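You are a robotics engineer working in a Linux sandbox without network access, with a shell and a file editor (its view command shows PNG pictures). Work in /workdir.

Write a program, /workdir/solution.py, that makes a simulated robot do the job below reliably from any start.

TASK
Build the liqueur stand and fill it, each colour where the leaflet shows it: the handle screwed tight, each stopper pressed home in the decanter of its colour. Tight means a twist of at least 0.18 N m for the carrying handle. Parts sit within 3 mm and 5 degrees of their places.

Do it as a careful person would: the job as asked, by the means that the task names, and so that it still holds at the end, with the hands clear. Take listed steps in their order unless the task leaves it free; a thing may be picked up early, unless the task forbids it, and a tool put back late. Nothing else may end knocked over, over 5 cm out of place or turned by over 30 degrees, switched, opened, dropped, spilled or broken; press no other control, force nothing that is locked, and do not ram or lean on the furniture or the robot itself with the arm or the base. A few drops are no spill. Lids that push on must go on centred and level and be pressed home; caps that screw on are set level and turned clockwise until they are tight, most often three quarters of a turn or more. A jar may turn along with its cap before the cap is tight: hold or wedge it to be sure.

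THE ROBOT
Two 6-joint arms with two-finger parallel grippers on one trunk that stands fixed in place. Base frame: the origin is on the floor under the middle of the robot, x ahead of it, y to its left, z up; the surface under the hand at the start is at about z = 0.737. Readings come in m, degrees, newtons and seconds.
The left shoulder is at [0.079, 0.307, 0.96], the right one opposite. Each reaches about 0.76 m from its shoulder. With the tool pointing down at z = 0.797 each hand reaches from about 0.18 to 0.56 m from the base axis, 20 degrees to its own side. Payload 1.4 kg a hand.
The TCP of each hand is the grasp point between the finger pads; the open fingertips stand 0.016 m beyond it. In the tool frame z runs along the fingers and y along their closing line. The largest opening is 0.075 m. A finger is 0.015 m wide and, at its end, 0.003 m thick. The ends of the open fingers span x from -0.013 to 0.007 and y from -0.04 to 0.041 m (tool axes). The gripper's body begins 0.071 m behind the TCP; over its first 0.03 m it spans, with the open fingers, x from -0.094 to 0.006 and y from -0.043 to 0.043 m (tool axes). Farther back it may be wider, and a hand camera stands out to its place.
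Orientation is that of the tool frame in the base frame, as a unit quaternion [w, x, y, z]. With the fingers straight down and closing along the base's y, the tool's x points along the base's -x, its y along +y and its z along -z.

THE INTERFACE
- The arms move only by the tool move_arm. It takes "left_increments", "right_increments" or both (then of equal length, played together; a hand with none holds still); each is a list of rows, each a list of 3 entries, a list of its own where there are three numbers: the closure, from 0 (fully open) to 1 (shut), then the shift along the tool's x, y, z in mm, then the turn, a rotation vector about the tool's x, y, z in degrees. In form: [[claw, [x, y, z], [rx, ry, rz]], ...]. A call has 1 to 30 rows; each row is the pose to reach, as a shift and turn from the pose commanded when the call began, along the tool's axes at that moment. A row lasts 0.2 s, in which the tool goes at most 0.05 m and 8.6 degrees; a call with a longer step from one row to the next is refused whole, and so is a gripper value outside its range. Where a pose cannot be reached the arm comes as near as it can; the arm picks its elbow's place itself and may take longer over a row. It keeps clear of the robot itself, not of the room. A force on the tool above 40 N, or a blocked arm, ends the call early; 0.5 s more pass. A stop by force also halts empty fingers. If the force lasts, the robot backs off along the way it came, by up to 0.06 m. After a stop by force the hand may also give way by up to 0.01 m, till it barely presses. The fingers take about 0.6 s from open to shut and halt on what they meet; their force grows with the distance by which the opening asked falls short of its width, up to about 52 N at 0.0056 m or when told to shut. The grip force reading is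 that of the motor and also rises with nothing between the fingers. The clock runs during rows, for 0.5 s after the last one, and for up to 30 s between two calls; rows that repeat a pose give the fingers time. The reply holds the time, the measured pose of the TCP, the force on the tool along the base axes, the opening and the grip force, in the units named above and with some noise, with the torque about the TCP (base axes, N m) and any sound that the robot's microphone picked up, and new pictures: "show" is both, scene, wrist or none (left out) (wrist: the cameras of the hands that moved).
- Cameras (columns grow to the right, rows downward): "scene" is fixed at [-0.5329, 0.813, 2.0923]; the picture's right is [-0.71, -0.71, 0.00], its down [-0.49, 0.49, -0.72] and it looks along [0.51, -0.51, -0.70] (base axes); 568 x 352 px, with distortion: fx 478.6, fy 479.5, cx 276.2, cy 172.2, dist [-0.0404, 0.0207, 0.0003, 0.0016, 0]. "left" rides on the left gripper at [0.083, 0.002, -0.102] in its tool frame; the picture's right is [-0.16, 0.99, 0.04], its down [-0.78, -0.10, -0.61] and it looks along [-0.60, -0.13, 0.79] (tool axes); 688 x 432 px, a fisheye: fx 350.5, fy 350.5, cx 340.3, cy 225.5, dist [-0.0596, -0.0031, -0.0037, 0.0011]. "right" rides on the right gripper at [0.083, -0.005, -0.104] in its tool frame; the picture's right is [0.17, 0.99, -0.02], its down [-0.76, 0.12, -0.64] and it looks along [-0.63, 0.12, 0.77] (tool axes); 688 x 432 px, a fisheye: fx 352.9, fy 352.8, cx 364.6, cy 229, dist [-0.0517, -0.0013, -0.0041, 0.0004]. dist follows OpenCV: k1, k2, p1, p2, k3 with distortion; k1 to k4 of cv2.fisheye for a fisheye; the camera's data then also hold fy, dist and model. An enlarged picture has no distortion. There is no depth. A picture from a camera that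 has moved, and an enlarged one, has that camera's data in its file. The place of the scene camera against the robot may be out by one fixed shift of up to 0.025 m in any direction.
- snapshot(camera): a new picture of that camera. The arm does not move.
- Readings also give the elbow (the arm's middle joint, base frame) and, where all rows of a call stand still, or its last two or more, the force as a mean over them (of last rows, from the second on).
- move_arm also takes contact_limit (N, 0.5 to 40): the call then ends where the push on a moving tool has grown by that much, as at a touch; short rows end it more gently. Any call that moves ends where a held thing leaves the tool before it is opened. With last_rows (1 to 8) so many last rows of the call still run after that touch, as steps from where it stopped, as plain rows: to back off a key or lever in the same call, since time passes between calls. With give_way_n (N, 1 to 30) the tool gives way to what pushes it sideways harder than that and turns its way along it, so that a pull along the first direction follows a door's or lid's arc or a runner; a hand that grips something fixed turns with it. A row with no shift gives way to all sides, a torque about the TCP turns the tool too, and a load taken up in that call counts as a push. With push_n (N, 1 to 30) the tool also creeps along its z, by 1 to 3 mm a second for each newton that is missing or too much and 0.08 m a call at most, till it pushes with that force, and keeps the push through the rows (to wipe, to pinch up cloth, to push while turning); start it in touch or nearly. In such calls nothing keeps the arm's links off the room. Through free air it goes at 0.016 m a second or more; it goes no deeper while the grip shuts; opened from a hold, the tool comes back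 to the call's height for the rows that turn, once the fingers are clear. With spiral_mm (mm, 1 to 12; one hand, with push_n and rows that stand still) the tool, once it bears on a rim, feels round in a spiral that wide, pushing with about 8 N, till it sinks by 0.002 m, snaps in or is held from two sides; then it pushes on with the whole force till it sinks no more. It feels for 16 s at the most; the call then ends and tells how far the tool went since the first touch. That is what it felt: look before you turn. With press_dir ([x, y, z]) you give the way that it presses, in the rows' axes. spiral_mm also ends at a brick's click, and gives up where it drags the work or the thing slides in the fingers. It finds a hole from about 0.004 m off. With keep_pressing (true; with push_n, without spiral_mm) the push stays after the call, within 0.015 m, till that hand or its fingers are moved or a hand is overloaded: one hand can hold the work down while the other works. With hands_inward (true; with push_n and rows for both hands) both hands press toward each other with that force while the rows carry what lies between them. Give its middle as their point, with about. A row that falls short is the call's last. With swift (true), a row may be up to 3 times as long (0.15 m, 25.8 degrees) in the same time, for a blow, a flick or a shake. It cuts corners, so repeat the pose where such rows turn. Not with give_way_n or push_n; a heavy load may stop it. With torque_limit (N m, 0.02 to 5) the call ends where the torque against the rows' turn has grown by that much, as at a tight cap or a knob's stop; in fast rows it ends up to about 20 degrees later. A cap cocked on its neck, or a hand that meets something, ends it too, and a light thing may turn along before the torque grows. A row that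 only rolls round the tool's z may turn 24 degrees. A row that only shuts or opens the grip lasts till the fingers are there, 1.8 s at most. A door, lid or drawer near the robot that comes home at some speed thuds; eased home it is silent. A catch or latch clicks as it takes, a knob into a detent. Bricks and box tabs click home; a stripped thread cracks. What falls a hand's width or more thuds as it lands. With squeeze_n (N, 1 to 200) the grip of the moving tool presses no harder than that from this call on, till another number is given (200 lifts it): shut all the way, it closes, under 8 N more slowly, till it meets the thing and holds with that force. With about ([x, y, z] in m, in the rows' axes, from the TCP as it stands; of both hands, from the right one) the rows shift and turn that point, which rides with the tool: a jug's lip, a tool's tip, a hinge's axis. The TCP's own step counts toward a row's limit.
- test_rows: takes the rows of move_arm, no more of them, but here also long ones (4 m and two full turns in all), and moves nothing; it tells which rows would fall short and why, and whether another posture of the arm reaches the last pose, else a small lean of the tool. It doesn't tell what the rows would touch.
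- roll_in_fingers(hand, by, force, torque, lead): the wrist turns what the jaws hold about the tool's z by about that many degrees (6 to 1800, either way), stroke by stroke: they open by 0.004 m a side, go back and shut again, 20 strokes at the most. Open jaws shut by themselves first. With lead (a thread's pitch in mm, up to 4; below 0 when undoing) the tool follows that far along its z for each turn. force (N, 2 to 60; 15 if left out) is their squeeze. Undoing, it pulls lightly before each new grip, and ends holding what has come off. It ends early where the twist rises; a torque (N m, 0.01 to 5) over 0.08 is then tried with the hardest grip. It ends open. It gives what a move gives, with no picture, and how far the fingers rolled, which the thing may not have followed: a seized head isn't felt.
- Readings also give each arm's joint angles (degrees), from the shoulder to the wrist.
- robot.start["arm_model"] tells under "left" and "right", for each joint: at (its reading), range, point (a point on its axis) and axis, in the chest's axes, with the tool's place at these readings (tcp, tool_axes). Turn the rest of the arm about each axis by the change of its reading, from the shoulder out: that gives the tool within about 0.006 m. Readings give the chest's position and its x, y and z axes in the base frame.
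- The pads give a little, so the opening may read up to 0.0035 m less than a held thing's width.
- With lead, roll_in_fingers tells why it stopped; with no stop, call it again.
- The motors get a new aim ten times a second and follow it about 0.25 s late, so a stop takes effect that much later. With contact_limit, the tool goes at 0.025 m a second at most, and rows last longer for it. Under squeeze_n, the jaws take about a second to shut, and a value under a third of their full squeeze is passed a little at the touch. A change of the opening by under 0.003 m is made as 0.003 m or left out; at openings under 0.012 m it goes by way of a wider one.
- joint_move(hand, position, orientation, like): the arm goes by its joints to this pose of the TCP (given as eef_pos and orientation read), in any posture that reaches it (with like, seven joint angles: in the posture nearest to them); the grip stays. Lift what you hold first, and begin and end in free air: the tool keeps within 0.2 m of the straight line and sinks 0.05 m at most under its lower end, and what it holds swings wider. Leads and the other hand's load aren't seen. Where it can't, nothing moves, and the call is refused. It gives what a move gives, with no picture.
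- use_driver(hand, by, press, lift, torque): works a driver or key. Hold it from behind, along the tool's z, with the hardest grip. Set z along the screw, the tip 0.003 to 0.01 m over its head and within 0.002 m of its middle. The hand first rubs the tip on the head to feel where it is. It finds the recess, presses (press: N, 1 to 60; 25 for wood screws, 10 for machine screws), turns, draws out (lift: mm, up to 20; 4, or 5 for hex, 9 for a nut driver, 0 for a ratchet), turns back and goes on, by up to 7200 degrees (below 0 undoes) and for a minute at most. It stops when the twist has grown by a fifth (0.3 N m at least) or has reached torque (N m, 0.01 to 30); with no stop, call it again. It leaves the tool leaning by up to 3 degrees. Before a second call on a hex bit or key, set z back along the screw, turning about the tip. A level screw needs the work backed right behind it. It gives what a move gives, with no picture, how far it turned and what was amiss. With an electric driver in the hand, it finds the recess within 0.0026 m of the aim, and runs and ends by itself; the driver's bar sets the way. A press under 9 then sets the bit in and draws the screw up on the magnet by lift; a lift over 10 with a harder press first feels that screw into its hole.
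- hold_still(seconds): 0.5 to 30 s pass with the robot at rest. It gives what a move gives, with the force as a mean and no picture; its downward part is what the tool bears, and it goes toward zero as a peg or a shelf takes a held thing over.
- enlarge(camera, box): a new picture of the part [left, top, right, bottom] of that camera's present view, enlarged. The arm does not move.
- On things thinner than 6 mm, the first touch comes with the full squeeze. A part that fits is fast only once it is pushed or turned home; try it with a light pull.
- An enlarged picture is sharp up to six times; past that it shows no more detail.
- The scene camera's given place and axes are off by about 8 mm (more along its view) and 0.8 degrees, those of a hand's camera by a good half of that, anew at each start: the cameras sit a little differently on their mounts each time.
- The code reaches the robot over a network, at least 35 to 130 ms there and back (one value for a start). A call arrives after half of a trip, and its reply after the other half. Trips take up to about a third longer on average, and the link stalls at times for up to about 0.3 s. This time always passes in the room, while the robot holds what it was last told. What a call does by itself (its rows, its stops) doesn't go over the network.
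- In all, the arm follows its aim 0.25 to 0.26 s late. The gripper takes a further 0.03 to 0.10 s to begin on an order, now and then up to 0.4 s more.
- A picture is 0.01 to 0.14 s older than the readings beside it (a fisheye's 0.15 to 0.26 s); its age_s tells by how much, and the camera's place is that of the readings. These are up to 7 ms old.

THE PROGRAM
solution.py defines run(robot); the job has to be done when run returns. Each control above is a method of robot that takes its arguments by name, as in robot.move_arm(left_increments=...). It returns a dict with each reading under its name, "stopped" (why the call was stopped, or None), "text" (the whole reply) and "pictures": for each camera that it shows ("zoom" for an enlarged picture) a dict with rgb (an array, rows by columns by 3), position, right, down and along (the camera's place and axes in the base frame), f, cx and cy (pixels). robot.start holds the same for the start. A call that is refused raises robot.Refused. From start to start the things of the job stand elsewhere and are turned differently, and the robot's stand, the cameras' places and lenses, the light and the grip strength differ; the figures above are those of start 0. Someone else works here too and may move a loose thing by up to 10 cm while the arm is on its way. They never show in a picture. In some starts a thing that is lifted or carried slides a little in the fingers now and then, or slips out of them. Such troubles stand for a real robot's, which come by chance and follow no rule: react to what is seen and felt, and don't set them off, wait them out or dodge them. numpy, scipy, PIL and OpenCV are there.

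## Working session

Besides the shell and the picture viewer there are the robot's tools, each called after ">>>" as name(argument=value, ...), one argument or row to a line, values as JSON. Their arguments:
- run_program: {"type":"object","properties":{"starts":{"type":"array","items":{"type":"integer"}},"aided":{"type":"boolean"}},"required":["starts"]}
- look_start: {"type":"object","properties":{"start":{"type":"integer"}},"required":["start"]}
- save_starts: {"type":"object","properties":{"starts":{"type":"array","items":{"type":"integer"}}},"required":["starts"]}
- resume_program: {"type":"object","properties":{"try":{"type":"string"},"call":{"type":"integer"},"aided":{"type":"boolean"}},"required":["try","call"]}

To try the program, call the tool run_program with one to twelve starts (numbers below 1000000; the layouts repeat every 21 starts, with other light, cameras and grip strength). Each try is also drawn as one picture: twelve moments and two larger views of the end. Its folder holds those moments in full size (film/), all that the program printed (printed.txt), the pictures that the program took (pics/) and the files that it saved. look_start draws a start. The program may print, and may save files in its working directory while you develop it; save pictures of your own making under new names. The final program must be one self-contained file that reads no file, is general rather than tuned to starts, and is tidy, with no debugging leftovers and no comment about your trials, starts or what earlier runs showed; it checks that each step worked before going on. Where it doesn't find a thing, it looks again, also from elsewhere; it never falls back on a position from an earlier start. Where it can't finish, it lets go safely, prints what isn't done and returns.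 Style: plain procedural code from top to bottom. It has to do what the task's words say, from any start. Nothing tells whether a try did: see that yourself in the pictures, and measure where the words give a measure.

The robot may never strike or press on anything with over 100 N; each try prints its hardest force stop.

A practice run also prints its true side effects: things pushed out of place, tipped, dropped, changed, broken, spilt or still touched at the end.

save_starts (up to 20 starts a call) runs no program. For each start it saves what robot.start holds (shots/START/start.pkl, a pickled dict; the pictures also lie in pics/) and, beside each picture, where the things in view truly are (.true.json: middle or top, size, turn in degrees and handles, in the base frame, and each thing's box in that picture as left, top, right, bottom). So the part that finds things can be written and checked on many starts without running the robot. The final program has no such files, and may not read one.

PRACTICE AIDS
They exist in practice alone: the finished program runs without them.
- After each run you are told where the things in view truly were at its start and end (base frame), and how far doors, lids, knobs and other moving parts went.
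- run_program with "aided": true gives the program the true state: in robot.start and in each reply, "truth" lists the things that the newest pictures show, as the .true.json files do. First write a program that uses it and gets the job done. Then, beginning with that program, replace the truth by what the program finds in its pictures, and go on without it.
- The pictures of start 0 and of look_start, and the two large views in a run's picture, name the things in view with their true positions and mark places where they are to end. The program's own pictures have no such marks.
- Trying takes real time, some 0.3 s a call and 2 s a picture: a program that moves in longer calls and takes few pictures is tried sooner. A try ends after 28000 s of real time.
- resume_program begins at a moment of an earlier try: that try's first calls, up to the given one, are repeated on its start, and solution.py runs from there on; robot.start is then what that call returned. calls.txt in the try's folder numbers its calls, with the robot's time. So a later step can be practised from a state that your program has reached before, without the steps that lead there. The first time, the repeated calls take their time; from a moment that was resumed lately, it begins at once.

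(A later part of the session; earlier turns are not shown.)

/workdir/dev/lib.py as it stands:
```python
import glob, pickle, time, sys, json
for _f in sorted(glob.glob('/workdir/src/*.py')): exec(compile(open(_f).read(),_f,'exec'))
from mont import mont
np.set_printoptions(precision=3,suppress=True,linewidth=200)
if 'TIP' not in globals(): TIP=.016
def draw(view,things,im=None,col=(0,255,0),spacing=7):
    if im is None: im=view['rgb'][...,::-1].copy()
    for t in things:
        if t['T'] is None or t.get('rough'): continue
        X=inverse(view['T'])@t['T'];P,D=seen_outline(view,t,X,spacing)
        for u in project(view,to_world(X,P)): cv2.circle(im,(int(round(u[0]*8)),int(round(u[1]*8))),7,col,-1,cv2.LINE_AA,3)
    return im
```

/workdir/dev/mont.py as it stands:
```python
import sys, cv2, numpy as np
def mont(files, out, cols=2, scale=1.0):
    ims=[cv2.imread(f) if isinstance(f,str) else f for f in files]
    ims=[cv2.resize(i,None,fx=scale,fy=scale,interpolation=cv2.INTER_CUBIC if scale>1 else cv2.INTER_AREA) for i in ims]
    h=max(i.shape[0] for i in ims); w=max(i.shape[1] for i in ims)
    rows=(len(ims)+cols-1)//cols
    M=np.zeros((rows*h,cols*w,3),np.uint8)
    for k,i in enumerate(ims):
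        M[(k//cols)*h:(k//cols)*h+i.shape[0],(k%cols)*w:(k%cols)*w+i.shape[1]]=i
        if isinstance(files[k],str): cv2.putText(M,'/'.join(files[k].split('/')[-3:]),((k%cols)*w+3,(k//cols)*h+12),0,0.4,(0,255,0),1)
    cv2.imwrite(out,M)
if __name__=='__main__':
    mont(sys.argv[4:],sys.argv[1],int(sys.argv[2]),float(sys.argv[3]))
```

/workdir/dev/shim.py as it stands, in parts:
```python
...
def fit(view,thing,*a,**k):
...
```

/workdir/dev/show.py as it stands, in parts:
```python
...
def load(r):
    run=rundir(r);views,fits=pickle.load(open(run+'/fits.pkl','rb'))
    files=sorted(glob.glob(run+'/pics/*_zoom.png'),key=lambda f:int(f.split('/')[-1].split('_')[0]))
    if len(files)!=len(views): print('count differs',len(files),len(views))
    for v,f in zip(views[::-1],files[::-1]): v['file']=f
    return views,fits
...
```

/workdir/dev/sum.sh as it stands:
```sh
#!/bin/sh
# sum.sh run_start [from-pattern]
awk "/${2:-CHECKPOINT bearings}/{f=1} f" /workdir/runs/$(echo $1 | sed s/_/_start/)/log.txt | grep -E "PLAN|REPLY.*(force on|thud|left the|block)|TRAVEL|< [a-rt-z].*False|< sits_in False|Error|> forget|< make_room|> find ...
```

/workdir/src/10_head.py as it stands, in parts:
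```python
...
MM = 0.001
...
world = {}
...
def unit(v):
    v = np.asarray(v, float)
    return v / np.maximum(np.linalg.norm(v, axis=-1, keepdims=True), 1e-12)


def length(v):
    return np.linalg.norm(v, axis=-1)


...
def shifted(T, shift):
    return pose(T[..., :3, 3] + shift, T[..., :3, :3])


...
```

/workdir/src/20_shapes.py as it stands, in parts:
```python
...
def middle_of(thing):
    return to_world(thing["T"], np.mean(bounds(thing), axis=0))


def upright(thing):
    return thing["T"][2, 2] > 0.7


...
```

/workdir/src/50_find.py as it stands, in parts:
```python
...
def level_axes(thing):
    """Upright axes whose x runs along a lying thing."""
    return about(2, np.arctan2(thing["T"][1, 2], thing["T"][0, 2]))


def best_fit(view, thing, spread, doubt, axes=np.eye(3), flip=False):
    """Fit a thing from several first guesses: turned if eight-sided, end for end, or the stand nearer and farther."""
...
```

```bash
cd /workdir/dev; cat > gv.py <<'EOF'
from lib import *
import lib,show
_c={}
def getview(r,n):
    if r not in _c: _c[r]=show.load(r)
    views,fits=_c[r]
    v=dict([v for v in views if v['n']==n][0]);v['rgb']=cv2.imread(v['file'])[...,::-1].copy();v['cache']={}
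    world.update(scale=v['scale'],table=v['table'],things=[dict(t) for t in v['things']])
    F=[f for f in fits if f['n']==n]
    return v,F
def thing_for(f):
    c=[t for t in world['things'] if t['kind']==f['kind']]
    t=min(c,key=lambda t:length(middle_of(t)-middle_of(dict(t,T=f['T0'])))) if c else None
    if t is None or length(middle_of(t)-middle_of(dict(t,T=f['T0'])))>.02: t={'kind':f['kind']}
    t['T']=f['T0'];return t
EOF
cat > t1.py <<'EOF'
from gv import *
for r,n in [('027_154',499),('027_154',506),('027_161',574),('027_161',580),('027_154',460),('027_149',591),('025_127',564),('025_139',599),('025_128',501),('025_126',820),('025_128',827)]:
    try: v,F=getview(r,n)
    except Exception as e: print(r,n,e);continue
    if not F: continue
    t=thing_for(F[0])
    print(r,n,t['kind'],'f',round(v['f']),'dist',length(v['T'][:3,3]-middle_of(t)).round(3),'scale',round(world['scale'],4),'was',round(max(f['match'] for f in F),2))
    for sp in [(0.3,0.3,15,10,10,3),(1,1,15,10,10,3),(2,2,15,10,10,6),(5,5,15,10,10,10)]:
        f=best_fit(v,t,sp,10*MM,level_axes(t))
        t2=dict(t,T=f['T']);T0=t['T'];t['T']=f['T'];g=best_fit(v,t,sp,1*MM,level_axes(t));t['T']=T0
        print('   ',sp,round(f['match'],2),(f['T'][:3,3]-t['T'][:3,3])*1000,np.degrees(f['T'][:2,2]),'again',round(g['match'],2),(g['T'][:3,3]-t['T'][:3,3])*1000,np.degrees(g['T'][:2,2]))
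EOF
python3 t1.py
```

```text
027_154 499 glass f 1162 dist 0.157 scale 1.0264 was 0.28
    (0.3, 0.3, 15, 10, 10, 3) 0.31 [ 1.602  0.487 -1.864] [0.128 0.14 ] again 0.82 [ 1.615  0.509 -1.864] [0.105 0.111]
    (1, 1, 15, 10, 10, 3) 0.34 [-1.972  0.395 -0.957] [0.718 0.106] again 0.34 [-2.449  0.187 -0.726] [0.387 0.263]
    (2, 2, 15, 10, 10, 6) 0.7 [ 1.613  0.501 -1.86 ] [0.097 0.112] again 0.82 [ 1.599  0.509 -1.86 ] [0.108 0.106]
    (5, 5, 15, 10, 10, 10) 0.82 [ 1.599  0.502 -1.855] [0.089 0.112] again 0.82 [ 1.596  0.507 -1.855] [0.097 0.111]
027_154 506 decanter f 1073 dist 0.303 scale 1.0264 was 0.02
    (0.3, 0.3, 15, 10, 10, 3) 0.41 [-5.682  1.356  2.885] [-0.452  0.058] again 0.91 [-5.676  1.274  4.651] [-0.46   0.045]
    (1, 1, 15, 10, 10, 3) 0.34 [-5.637  1.317  2.717] [-0.484  0.085] again 0.91 [-5.665  1.268  4.27 ] [-0.465  0.061]
    (2, 2, 15, 10, 10, 6) 0.92 [-5.677  1.253  4.456] [-0.463  0.062] again 0.88 [-5.684  1.195  5.972] [-0.46   0.042]
    (5, 5, 15, 10, 10, 10) 0.52 [-5.679  0.836  7.487] [-0.463  0.167] again 0.03 [-6.065  0.93  11.634] [-0.263 -0.132]
027_161 574 glass f 1209 dist 0.16 scale 1.0565 was 0.15
    (0.3, 0.3, 15, 10, 10, 3) 0.22 [-3.53   0.508  2.12 ] [-0.5  -0.27] again 0.9 [-0.057  1.561 -0.106] [0.035 0.005]
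    (1, 1, 15, 10, 10, 3) 0.28 [-0.068  1.571 -0.126] [0.097 0.015] again 0.91 [ 0.031  1.582 -0.163] [0.072 0.027]
    (2, 2, 15, 10, 10, 6) 0.9 [ 0.009  1.575 -0.148] [0.063 0.019] again 0.9 [ 0.003  1.58  -0.15 ] [0.073 0.018]
    (5, 5, 15, 10, 10, 10) 0.91 [ 0.002  1.571 -0.144] [0.059 0.021] again 0.91 [-0.019  1.573 -0.137] [0.063 0.013]
027_161 580 glass f 1225 dist 0.161 scale 1.0565 was 0.15
    (0.3, 0.3, 15, 10, 10, 3) 0.03 [-0.819 -0.692 -0.063] [0.194 0.024] again 0.71 [-1.142 -0.492  0.149] [0.039 0.036]
    (1, 1, 15, 10, 10, 3) 0.44 [-1.882 -0.203  1.536] [-1.266  0.623] again 0.78 [-0.57  -0.753 -0.086] [-0.006  0.063]
    (2, 2, 15, 10, 10, 6) 0.76 [-0.577 -0.754 -0.085] [0.004 0.063] again 0.78 [-0.512 -0.78  -0.113] [-0.004  0.067]
    (5, 5, 15, 10, 10, 10) 0.79 [-0.518 -0.776 -0.114] [0.006 0.055] again 0.78 [-0.506 -0.791 -0.121] [0.009 0.064]
027_154 460 glass f 1887 dist 0.369 scale 1.0264 was 0.37
    (0.3, 0.3, 15, 10, 10, 3) 0.36 [-8.394  0.712  4.624] [-0.065  0.125] again 0.36 [-8.735  0.535  4.707] [-0.123  0.135]
    (1, 1, 15, 10, 10, 3) 0.36 [-8.413  0.699  4.639] [-0.145  0.125] again 0.37 [-8.515  0.669  4.663] [-0.156  0.129]
    (2, 2, 15, 10, 10, 6) 0.37 [-8.498  0.658  4.653] [-0.106  0.148] again 0.37 [-8.957  0.384  4.753] [-0.133  0.143]
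    (5, 5, 15, 10, 10, 10) 0.36 [-8.523  0.638  4.661] [-0.136  0.13 ] again 0.36 [-8.699  0.571  4.702] [-0.153  0.107]
027_149 591 decanter f 956 dist 0.175 scale 1.051 was 0.48
    (0.3, 0.3, 15, 10, 10, 3) 0.64 [ 0.394  0.817 -0.973] [ 0.21  -0.068] again 0.65 [ 0.433  0.766 -0.98 ] [ 0.196 -0.043]
    (1, 1, 15, 10, 10, 3) 0.58 [-0.531  1.112 -1.488] [ 1.63  -0.593] again 0.59 [-0.469  1.096 -1.525] [ 1.642 -0.601]
    (2, 2, 15, 10, 10, 6) 0.59 [-0.56   1.14  -1.502] [ 1.661 -0.613] again 0.59 [-0.553  1.119 -1.523] [ 1.683 -0.614]
    (5, 5, 15, 10, 10, 10) 0.59 [-0.528  1.161 -1.519] [ 1.664 -0.64 ] again 0.59 [-0.51   1.115 -1.523] [ 1.664 -0.614]
025_127 564 glass f 1097 dist 0.151 scale 1.0321 was 0.39
    (0.3, 0.3, 15, 10, 10, 3) 0.4 [-3.08  -0.432 -1.214] [0.059 0.145] again 0.85 [-3.014 -0.396 -1.235] [0.045 0.147]
    (1, 1, 15, 10, 10, 3) 0.86 [-3.02  -0.402 -1.234] [0.056 0.155] again 0.68 [-3.069 -0.406 -1.215] [0.044 0.13 ]
    (2, 2, 15, 10, 10, 6) 0.67 [-3.065 -0.409 -1.221] [0.049 0.136] again 0.85 [-3.021 -0.398 -1.232] [0.05  0.146]
    (5, 5, 15, 10, 10, 10) 0.5 [-3.062 -0.403 -1.22 ] [0.058 0.133] again 0.86 [-3.023 -0.4   -1.232] [0.05  0.149]
025_139 599 glass f 1214 dist 0.184 scale 1.0826 was 0.23
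    (0.3, 0.3, 15, 10, 10, 3) 0.2 [-4.72   0.725  2.733] [-0.074 -0.032] again 0.84 [-0.281  1.613 -0.157] [0.026 0.212]
    (1, 1, 15, 10, 10, 3) 0.3 [ 1.674  1.864 -4.336] [4.228 0.711] again 0.3 [ 2.374  2.431 -4.99 ] [4.397 0.252]
    (2, 2, 15, 10, 10, 6) 0.84 [-0.221  1.631 -0.235] [0.07  0.219] again 0.84 [-0.216  1.626 -0.228] [0.058 0.22 ]
    (5, 5, 15, 10, 10, 10) 0.84 [-0.209  1.631 -0.238] [0.067 0.221] again 0.84 [-0.233  1.623 -0.209] [0.052 0.218]
025_128 501 glass f 1406 dist 0.185 scale 1.051 was 0.05
    (0.3, 0.3, 15, 10, 10, 3) 0.82 [-0.095  0.916  1.431] [0.123 0.147] again 0.81 [-0.11   0.934  1.481] [0.116 0.15 ]
    (1, 1, 15, 10, 10, 3) 0.8 [-0.042  0.866  1.29 ] [0.143 0.139] again 0.81 [-0.135  0.947  1.526] [0.118 0.159]
    (2, 2, 15, 10, 10, 6) 0.82 [-0.115  0.932  1.484] [0.117 0.154] again 0.82 [-0.078  0.892  1.371] [0.136 0.146]
    (5, 5, 15, 10, 10, 10) 0.82 [-0.107  0.924  1.441] [0.128 0.144] again 0.81 [-0.086  0.903  1.41 ] [0.128 0.149]
025_126 820 decanter f 1255 dist 0.284 scale 0.9962 was 0.66
    (0.3, 0.3, 15, 10, 10, 3) 0.67 [0.762 0.934 0.116] [ 0.249 -0.39 ] again 0.71 [0.372 2.262 1.204] [ 0.241 -0.33 ]
    (1, 1, 15, 10, 10, 3) 0.69 [0.707 0.941 0.063] [ 0.29  -0.432] again 0.15 [-2.561  4.77   1.992] [ 1.234 -0.49 ]
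    (2, 2, 15, 10, 10, 6) 0.24 [ 1.187 -3.166 -3.095] [ 1.031 -0.088] again 0.22 [ 0.468 -9.085 -8.619] [ 1.622 -0.193]
    (5, 5, 15, 10, 10, 10) 0.36 [  4.492  -8.662 -12.357] [ 0.834 -3.345] again 0.18 [  0.952 -10.839 -13.304] [ 2.301 -2.838]
025_128 827 stopper f 1618 dist 0.247 scale 1.051 was 0.04
    (0.3, 0.3, 15, 10, 10, 3) 0.05 [13.745  7.199 -5.494] [-0.123  0.229] again 0.06 [15.249  8.462 -7.622] [-0.13  0.2 ]
    (1, 1, 15, 10, 10, 3) 0.05 [13.274  7.188 -4.894] [ 0.01  -0.548] again 0.06 [14.545  9.305 -8.114] [ 0.006 -0.841]
    (2, 2, 15, 10, 10, 6) 0.06 [12.898  8.615 -6.483] [ 0.076 -1.321] again 0.06 [12.967  8.94  -6.759] [ 0.013 -1.73 ]
    (5, 5, 15, 10, 10, 10) 0.05 [10.928  8.887 -6.544] [ 0.736 -1.333] again 0.06 [11.046 10.064 -8.409] [ 1.024 -1.285]
```

```bash
cd /workdir/dev; cat > t1.py <<'EOF'
from gv import *
rows=[]
rng=np.random.default_rng(0)
for r in ['027_154','027_161','025_127','025_139']:
    views,fits=show.load(r)
    ns=sorted({f['n'] for f in fits if f['by']=='measure' and f['kind'] in('glass','decanter','pillar','handle')})
    for n in ns:
        v,F=getview(r,n);t=thing_for(F[0]);T0=shifted(t['T'],rng.normal(size=3)*[.002,.002,.0007]);t['T']=T0
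        twist = (0.3, 0.3, 15) if upright(t) else (15, 0.4, 10)
        level = 1 - abs(unit(v["T"][:3, 3] - middle_of(t))[2]);sp=twist+(10,10,1+6*level**2);ax=level_axes(t)
        sharp = v["f"] / length(v["T"][:3, 3] - middle_of(t)) > 2500
        R=(16, 9, 5, 3, 2, 2) if sharp else (7, 4, 2, 2)
        m=lambda f:f['match'] if f else 0
        a=fit(v,t,sp,.01,R,ax);b=fit(v,t,sp,.01,(7,4,2,2),ax);e=fit(v,t,sp,.01,(9,5,4,3,3,2,2,2),ax)
        if not a: continue
        t['T']=a['T'];c=fit(v,t,sp,.001,R,ax);d=fit(v,t,sp,.005,(7,4,2,2),ax);t['T']=T0
        rows.append([m(x) for x in(a,b,c,d,e)])
        if rows[-1][0]<max(rows[-1])-.15: print(r,n,t['kind'],np.round(rows[-1],2))
rows=np.array(rows);ok=rows.max(1)>.55;rows=rows[ok]
print(len(rows),(rows<.5).sum(0),[(np.maximum(rows[:,0],rows[:,i])<.5).sum() for i in range(5)])
EOF
OMP_NUM_THREADS=1 python3 t1.py
```

```text
027_154 499 glass [0.38 0.34 0.82 0.25 0.41]
027_154 519 glass [0.44 0.69 0.6  0.46 0.72]
027_154 658 decanter [0.14 0.59 0.1  0.1  0.14]
027_154 665 decanter [0.39 0.55 0.43 0.23 0.62]
027_154 672 decanter [0.32 0.   0.29 0.18 0.5 ]
027_154 676 decanter [0.12 0.04 0.07 0.03 0.93]
027_154 707 decanter [0.15 0.42 0.2  0.04 0.25]
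027_154 708 decanter [0.06 0.   0.41 0.08 0.26]
027_154 714 decanter [0.23 0.11 0.51 0.48 0.56]
027_154 715 decanter [0.09 0.14 0.18 0.19 0.33]
027_154 722 decanter [0.29 0.03 0.57 0.23 0.37]
027_154 750 decanter [0.   0.09 0.2  0.04 0.21]
027_154 751 decanter [0.   0.11 0.03 0.46 0.42]
027_154 768 decanter [0.36 0.32 0.55 0.72 0.23]
027_154 769 decanter [0.02 0.2  0.   0.26 0.2 ]
027_161 574 glass [0.21 0.26 0.74 0.57 0.52]
027_161 794 decanter [0.22 0.66 0.59 0.68 0.65]
025_127 570 glass [0.25 0.74 0.46 0.34 0.87]
025_127 840 decanter [0.46 0.61 0.57 0.55 0.66]
025_139 599 glass [0.18 0.84 0.19 0.84 0.84]
157 [14 13  8 11  8] [np.int64(14), np.int64(6), np.int64(5), np.int64(9), np.int64(4)]
```

```bash
cd /workdir; sed -n 1,40p src/20_shapes.py; cd dev; python3 show.py a 4 0.45 '027_161:n in (194,197,198,200,215,220,221,226)'; ./sum.sh 027_161 | head -14
```

```text
# ---------------------------------------------------------------- shapes of the things
# All in mm for a set of nominal size; world["scale"] is measured on the base.

# Turned parts: (height, radius) from the foot up, and which of these corners are eight-sided.
PROFILE = {
    "pillar": [(0, 2.5), (2.2, 4), (12, 4), (12, 8.5), (15, 8.5), (17, 6.5), (21, 7.5), (30, 7.5), (34, 6.5),
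               (36, 8.5), (39, 8.5), (39, 3), (44, 3), (48, 1)],
    "glass": [(0, 12.5), (3, 15), (52, 15), (56, 15), (56, 12.8)],
    "decanter": [(0, 23), (4, 26), (48, 26), (52.3, 26), (70, 26), (82, 22), (91.3, 12.1), (93, 11.3),
                 (114, 11.3), (114, 11.9), (118, 11.9), (118, 8.9)],
    "stopper": [(0, 5.5), (3, 6.9), (15, 7.3), (15, 12.5), (29, 12.5), (38, 7), (38, 4.9), (40, 3.9)],
    "handle": [(0, 16), (4.8, 16), (5.7, 15.3), (5.7, 9), (15.7, 9), (22, 5), (60, 6), (85, 5), (90, 8),
               (95, 16), (113, 16), (119, 9)],
    "post": [(22.3, 9), (49.6, 9), (49.6, 4), (65.2, 4), (66.8, 2.9)],
    "rest": [(0, 106), (22.5, 106)],
}
EIGHT_SIDED = {"stopper": (3, 4, 5), "handle": (8, 9, 10, 11)}
GILT_BORDERS = {"glass": (2,), "decanter": (2, 3)}

# Slabs: half length, half width, thickness; and their holes: x, y, radius.
SLAB = {"base": (121.8, 86.8, 22.3), "plate": (115, 81, 5), "rack": (139, 25, 24), "tipped rack": (139, 12, 50)}
CORNERS = [(x, y) for x in (-103, 103) for y in (-68, 68)]
BACK_ROW = [(-58, 56), (0, 56), (58, 56)]
FRONT_ROW = [(-58, -56), (0, -56), (58, -56)]
MIDDLE_ROW = [(-55, 0), (55, 0)]
HOLES = {
    "base": [(x, y, 4.35) for x, y in CORNERS],
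    "plate": ([(x, y, 4.0) for x, y in CORNERS] + [(0, 0, 4.8)]
              + [(x, y, 16) for x, y in BACK_ROW + FRONT_ROW] + [(x, y, 27) for x, y in MIDDLE_ROW]),
    "rack": [(x, 0, 7.9) for x in (-114, -62.5)] + [(x, 0, 4.7) for x in (-17, 26.5, 70, 113.5)],
}
GILT_RING = 2.0

# The leaflet leans back from its lower edge. On it, in metres: its corners, and the plan of the stand.
SHEET = pose(axes=about(0, 60 * DEG))
SHEET_CORNERS = np.array([(-0.215, 0.003, 0), (0.215, 0.003, 0), (0.215, 0.313, 0), (-0.215, 0.313, 0)])
PLAN = SHEET @ pose((0.103, 0.051, 0))
PLAN_SCALE = 0.397 * MM


6
116 PLAN pillar 1.34 right direct [493.41 29 785] [ 0 -0 -0] to [657 -96 761]
140 PLAN pillar 1.16 right direct [382.12 43 786] [ 0 0 -0] to [ 650 -233 762]
167 PLAN pillar 0.76 right direct [379.57 -3 787] [-0. 0. -1.] to [439 -78 762]
189 PLAN pillar 7.87 left RELAY table [524.64 164 768] [ 0 -0 -0] to [518 180 759]
194 < pick False
194 PLAN pillar 5.76 left RELAY table [521.3 166 768] [ 0 -0 -0] to [530. 237 759]
215 PLAN pillar 2.82 left direct [530.1 272 769] [ 0. -0 -0] to [ 429 -223 760]
221 < pick False
221 PLAN pillar 9.88 left RELAY table [528.29 263 769] [ 0 -0. -1. ] to [511 9 759]
240 PLAN pillar 5.98 right direct [489.63 -27 769] [ 0 0 -0] to [ 429 -223 760]
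291 PLAN plate 5.73 left direct [602.4 79 781] [ 0 0 -0] to [ 543 -157 807]
319 > find_stand_again left
331 > find_stand_again left
354 PLAN handle 0.82 right direct [ 573.15 -569 769] [ 0 -0 -0 ] to [ 543 -160 813]
```

View /workdir/v/a.png

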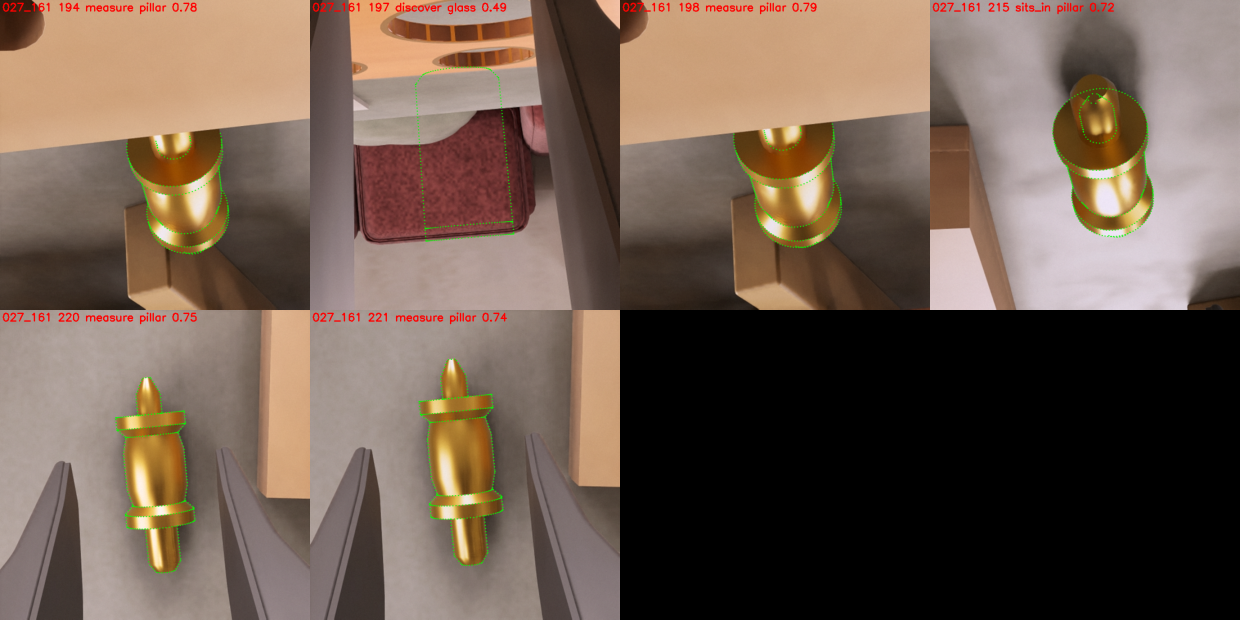

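```bash
cd /workdir/dev; cat rep.py sim.py; cat ../src/80_fasten.py; sed -n 1,28p ../src/10_head.py
```

```text
def rep(f,*pairs):
    f='/workdir/src/'+f if '/' not in f else f
    s=open(f).read()
    for a,b in zip(pairs[::2],pairs[1::2]):
        assert s.count(a)==1,(s.count(a),a)
        s=s.replace(a,b)
    open(f,'w').write(s)
def setfn(f,name,text):
    import re
    f='/workdir/src/'+f if '/' not in f else f
    s=open(f).read()
    m=re.search(r'^def '+name+r'\(.*?(?=^\S|\Z)',s,re.S|re.M) if False else None
    i=s.index('\ndef '+name+'(')+1
    m=re.search(r'\n\n\n(?=\S|\Z)',s[i:])
    j=i+m.end() if m else len(s)
    open(f,'w').write(s[:i]+(text.strip('\n')+'\n\n\n' if text.strip() else '')+s[j:])
# logic-only dry run from a 'bearings' checkpoint: perception is faked, motion is ideal
import sys,glob,os,re,pickle
args=sys.argv[1:]
src=open('/workdir/solution.py').read();os.makedirs('/tmp/sim%d'%os.getpid(),exist_ok=True);os.chdir('/tmp/sim%d'%os.getpid())
exec(compile(src,'/workdir/solution.py','exec'))
class Fake:
    class Refused(Exception): pass
    def __init__(s): s.start={};s.clock=0;s.turn=0
    def snapshot(s,**k): return {}
    def init(s): s.T={h:SHOULDER[h]@link_frames(arms[h]['aim'])[-1] for h in SIDE};s.w={h:.075 for h in SIDE}
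    def reply(s,stop=None):
        r={'stopped':stop,'clock':s.clock,'text':'snap'*(np.random.rand()<.2)}
        for h in SIDE:
            q=Rotation.from_matrix(s.T[h][:3,:3]).as_quat()
            r.update({h+'_eef_pos':s.T[h][:3,3],h+'_orientation':np.roll(q,1),h+'_gripper_width':s.w[h] or DEV.get('w',0),h+'_wrist_force':[0,0,0],h+'_torque':[0,0,.45*(s.turn>1300)]})
        return r
    def move_arm(s,left_increments=None,right_increments=None,**k):
        stop=None
        for h,rows in(('left',left_increments),('right',right_increments)):
            if rows:
                A=nudge(np.array([[0]*6]+[list(np.array(r[2])*DEG)+list(np.array(r[1])*MM) for r in rows]));d=as_nudge(inverse(A[:-1])@A[1:])
                assert length(d[:,:3]).max()<8.6*DEG and length(d[:,3:]).max()<.05 and len(rows)<31,d
                lw=leeway(solve_joints(inverse(SHOULDER[h])@s.T[h]@A[1:])).min()
                if lw<-.3*DEG: print('  LIMIT',round(lw/DEG,1),[f.name for f in traceback.extract_stack() if f.name not in('w','f','<module>','run','main','play','move_arm')])
                s.T[h]=s.T[h]@A[-1];s.w[h]=.075*(1-rows[-1][0]);s.clock+=.6+.2*len(rows)
                if 'torque_limit' in k:
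                    s.turn+=length(d[:,:3]).sum()/DEG;stop='torque' if s.turn>1300 else None
                    known('handle')[0]['T'][2,3]=known('plate')[0]['T'][2,3]+height_of('plate')+.004*(s.turn<1300)
        return s.reply(stop)
def look(hand,*a,**k): return place_view({'hand':hand,'q':arms[hand]['q'],'drift':arms[hand]['drift'],'width':.02,'f':500})
def fit(view,thing,*a,**k): return {'T':thing['T'],'X':inverse(view['T'])@thing['T'],'match':.9,'count':100}
def scan(*a,**k): pass
def find_stand_again(h): b=known('base')[0]['T'];print('SLID',(b[:2,3]*1000).round(),round(yaw_of(b)/DEG),end=' | ')
def checkpoint(n): pass
_co,_gr=carry_out,grasp
def carry_out(m):
    k=m['to']['host']['kind'];r=_co(m);print(m['thing']['kind'][:3]+('>t' if k=='table' else ''),round(m['cost'],1),end=' | ' if r else ' FAIL| ',flush=True);return r
def grasp(m):
    DEV['w']=m['width']-.002;return _gr(m)
def wake_up(r): pass
for r in args:
    d='/workdir/runs/'+r.replace('_','_start');n=re.search(r'CHECKPOINT bearings (\d+)',open(d+'/log.txt').read())[1]
    F=Fake()
    def get_bearings():
        restore(Spy(F),f'{d}/ck_{n}.pkl');F.init();world['views']=[];known('rest')[0]['T'][:3,:3]=about(2,yaw_of(known('plate')[0]['T']))
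        return known('base')[0],known('leaflet')[0].get('plan') or dict(zip(BACK_ROW+FRONT_ROW+MIDDLE_ROW,['pink']*3+['blue']*4+['pink']))
    t=time.time();print(r,end=' ');run(F);print('clock',round(F.clock),'cpu',round(time.time()-t),os.getcwd())
# ---------------------------------------------------------------- screwing the handle tight

KNOB_HEIGHT = 104
KNOB_OPENING = 0.046
TIGHT_TORQUE = 0.36
LAST_TURN = 15 * DEG


def best_stroke(handle):
    """The hand, its first pose and its clockwise angle for the easiest long turn of the knob."""
    grips, step, best = plain_grips("handle"), 7.5 * DEG, (np.inf, None, None, 0)
    for hand, grip in itertools.product(SIDE, grips["T"][grips["cost"] < 0.29]):
        tools = pose(handle["T"][:3, 3], about(2, -step * np.arange(48))) @ grip
        cost = np.tile(rate_tools(hand, tools, np.full(48, KNOB_OPENING), handle, handle["T"], 0.035), 2)
        for first, count in itertools.product(range(48), range(5, 25)):
            total = cost[first:first + count + 1].max() + 36 / (count - 2)
            if total < best[0]:
                best = (total, hand, tools[first], count * step - LAST_TURN)
    return best[1:]


def swing(hand, start, knob, angles, **options):
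    """Take the tool clockwise round the upright through the knob, from pose start through the angles."""
    return play(hand, joints_for(hand, pose(knob, about(2, -angles)) @ pose(-knob) @ start), **options)


def handle_gap(hand, handle, plate):
    """How far the handle's foot is above the plate, or None if the handle isn't seen on its stud."""
    measure_host(hand, plate)
    found = best_fit(look_at(hand, handle), handle, (1, 1, 15, 1.5, 1.5, 3), 2 * MM)
    if not matches(found, 0.4):
        return None
    handle["T"] = found["T"]
    return handle["T"][2, 3] - plate["T"][2, 3] - height_of("plate")


def tighten(hand, knob, idle):
    """Turn on in small steps until the twist shows that the handle is tight. Returns the greatest twist."""
    start, twist = tool_at(hand, arms[hand]["aim"]), 0.0
    for angle in np.linspace(0, LAST_TURN, 7)[1:]:
        if twist < TIGHT_TORQUE:
            swing(hand, start, knob, np.array([angle - DEG, angle, angle]))
            twist = max(twist, arms[hand]["torque"][2] - idle)
    return twist


def screw_in(handle, plate):
    """Turn the handle down its stud, stroke by stroke. Tells whether it ended tight."""
    hand, tool, span = best_stroke(handle)
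    if not hand:
        return False
    arm, idle, tight = arms[hand], [], False
    park(OTHER[hand])
    arm["opening"] = KNOB_OPENING
    pinch = to_local(tool, handle["T"][:3, 3] + UP * sized(KNOB_HEIGHT))
    if not travel(hand, joints_for(hand, shifted(tool, UP * 0.035))):
        return False
    for _ in range(int(2700 * DEG / span)):
        gap = handle_gap(hand, handle, plate)
        if gap is None or (tight and gap < 1.5 * MM):
            break
        knob = np.append(plate["T"][:2, 3], handle["T"][2, 3] + sized(KNOB_HEIGHT))
        tool = shifted(tool, knob - to_world(tool, pinch))
        if not settle(hand, tool):
            break
        play(hand, [arm["aim"]] * 3, [0.036, 0.03, 0])
        pressed, angles = shifted(tool, -UP * 3 * MM), np.linspace(0, span, int(span / (4 * DEG)) + 2)
        stopped = swing(hand, pressed, knob, angles[1:], torque_limit=0.22)
        if stopped:
            tight = tighten(hand, knob, np.median(idle or [0.05])) > 0.24
        else:
            idle.append(arm["torque"][2])
        set_fingers(hand, KNOB_OPENING, 2)
        turned = -turn_vector(tool_at(hand, arm["aim"])[:3, :3] @ tool[:3, :3].T)[2]
        swing(hand, tool, knob, np.linspace(turned, 0, int(abs(turned) / (7 * DEG)) + 2))
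    rise(hand)
    return tight and gap is not None and gap < 1.5 * MM


# ---------------------------------------------------------------- pressing a stopper home

FIRM_PUSH = 31


def pressing_grip(stopper):
    """The grip on a stopper from which a push straight down bends the wrist least."""
    grips, moves = grips_of("stopper"), []
    for hand in SIDE:
        cost, tools = rate_grips(hand, stopper, stopper["T"], grips)
        q = joints_for(hand, tools)
        aims = pushing_down(q, FIRM_PUSH)
        cost += grips["cost"] + 5 * length(aims - q) + 20 * np.maximum(2 * DEG - leeway(aims), 0)
        i = np.argmin(cost + 0.2 * world["chance"].random(len(cost)))
        moves.append(dict(some_grips(grips, i), cost=cost[i], hand=hand, thing=stopper, tool=tools[i]))
    return cheapest(moves)


def push_down(hand):
    """Push down ever harder with what the hand grips. Tells whether it snapped in or bore a firm push."""
    arm, snaps = arms[hand], world["snaps"]
    start, home = arm["aim"], False
    for force in range(4, 50, 3):
        aim = pushing_down(start, force)
        if home or leeway(aim) < 0 or play(hand, np.linspace(arm["aim"], aim, 3)[1:]):
            break
        home = world["snaps"] > snaps or arm["force"][2] > FIRM_PUSH
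    play(hand, paced(np.linspace(arm["aim"], start, 20), 0.4))
    return home


def press_home(stopper, place):
    """Take a stopper that sits in its decanter from above and press it home. Tells whether that worked."""
    for _ in range(4):
        move = pressing_grip(stopper)
        if np.isfinite(move["cost"]) and is_known(stopper) and grasp(move):
            home = push_down(move["hand"])
            set_fingers(move["hand"], move["opening"], 2)
            rise(move["hand"])
            if sits_in(move["hand"], stopper, place) and home:
                return True
    return False


"""Build the liqueur stand and fill it as its leaflet shows.

The hand cameras first calibrate both arms on the stand's base. Each part is then found by
matching its outline, measured again in the fingers, and led into its place by sight.
Poses are 4 x 4 matrices; lengths are in metres unless a name or a comment says otherwise.
"""
import itertools

import cv2
import numpy as np
from scipy.sparse.csgraph import dijkstra
from scipy.spatial.distance import cdist
from scipy.spatial.transform import Rotation

MM = 0.001
DEG = np.pi / 180
UP = np.array([0.0, 0.0, 1.0])
SIDE = {"left": 1, "right": -1}
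OTHER = {"left": "right", "right": "left"}
TABLE_HEIGHT = 0.74

# What is known of the room and of each arm; run() fills both.
world = {}
arms = {}


# ---------------------------------------------------------------- poses
```

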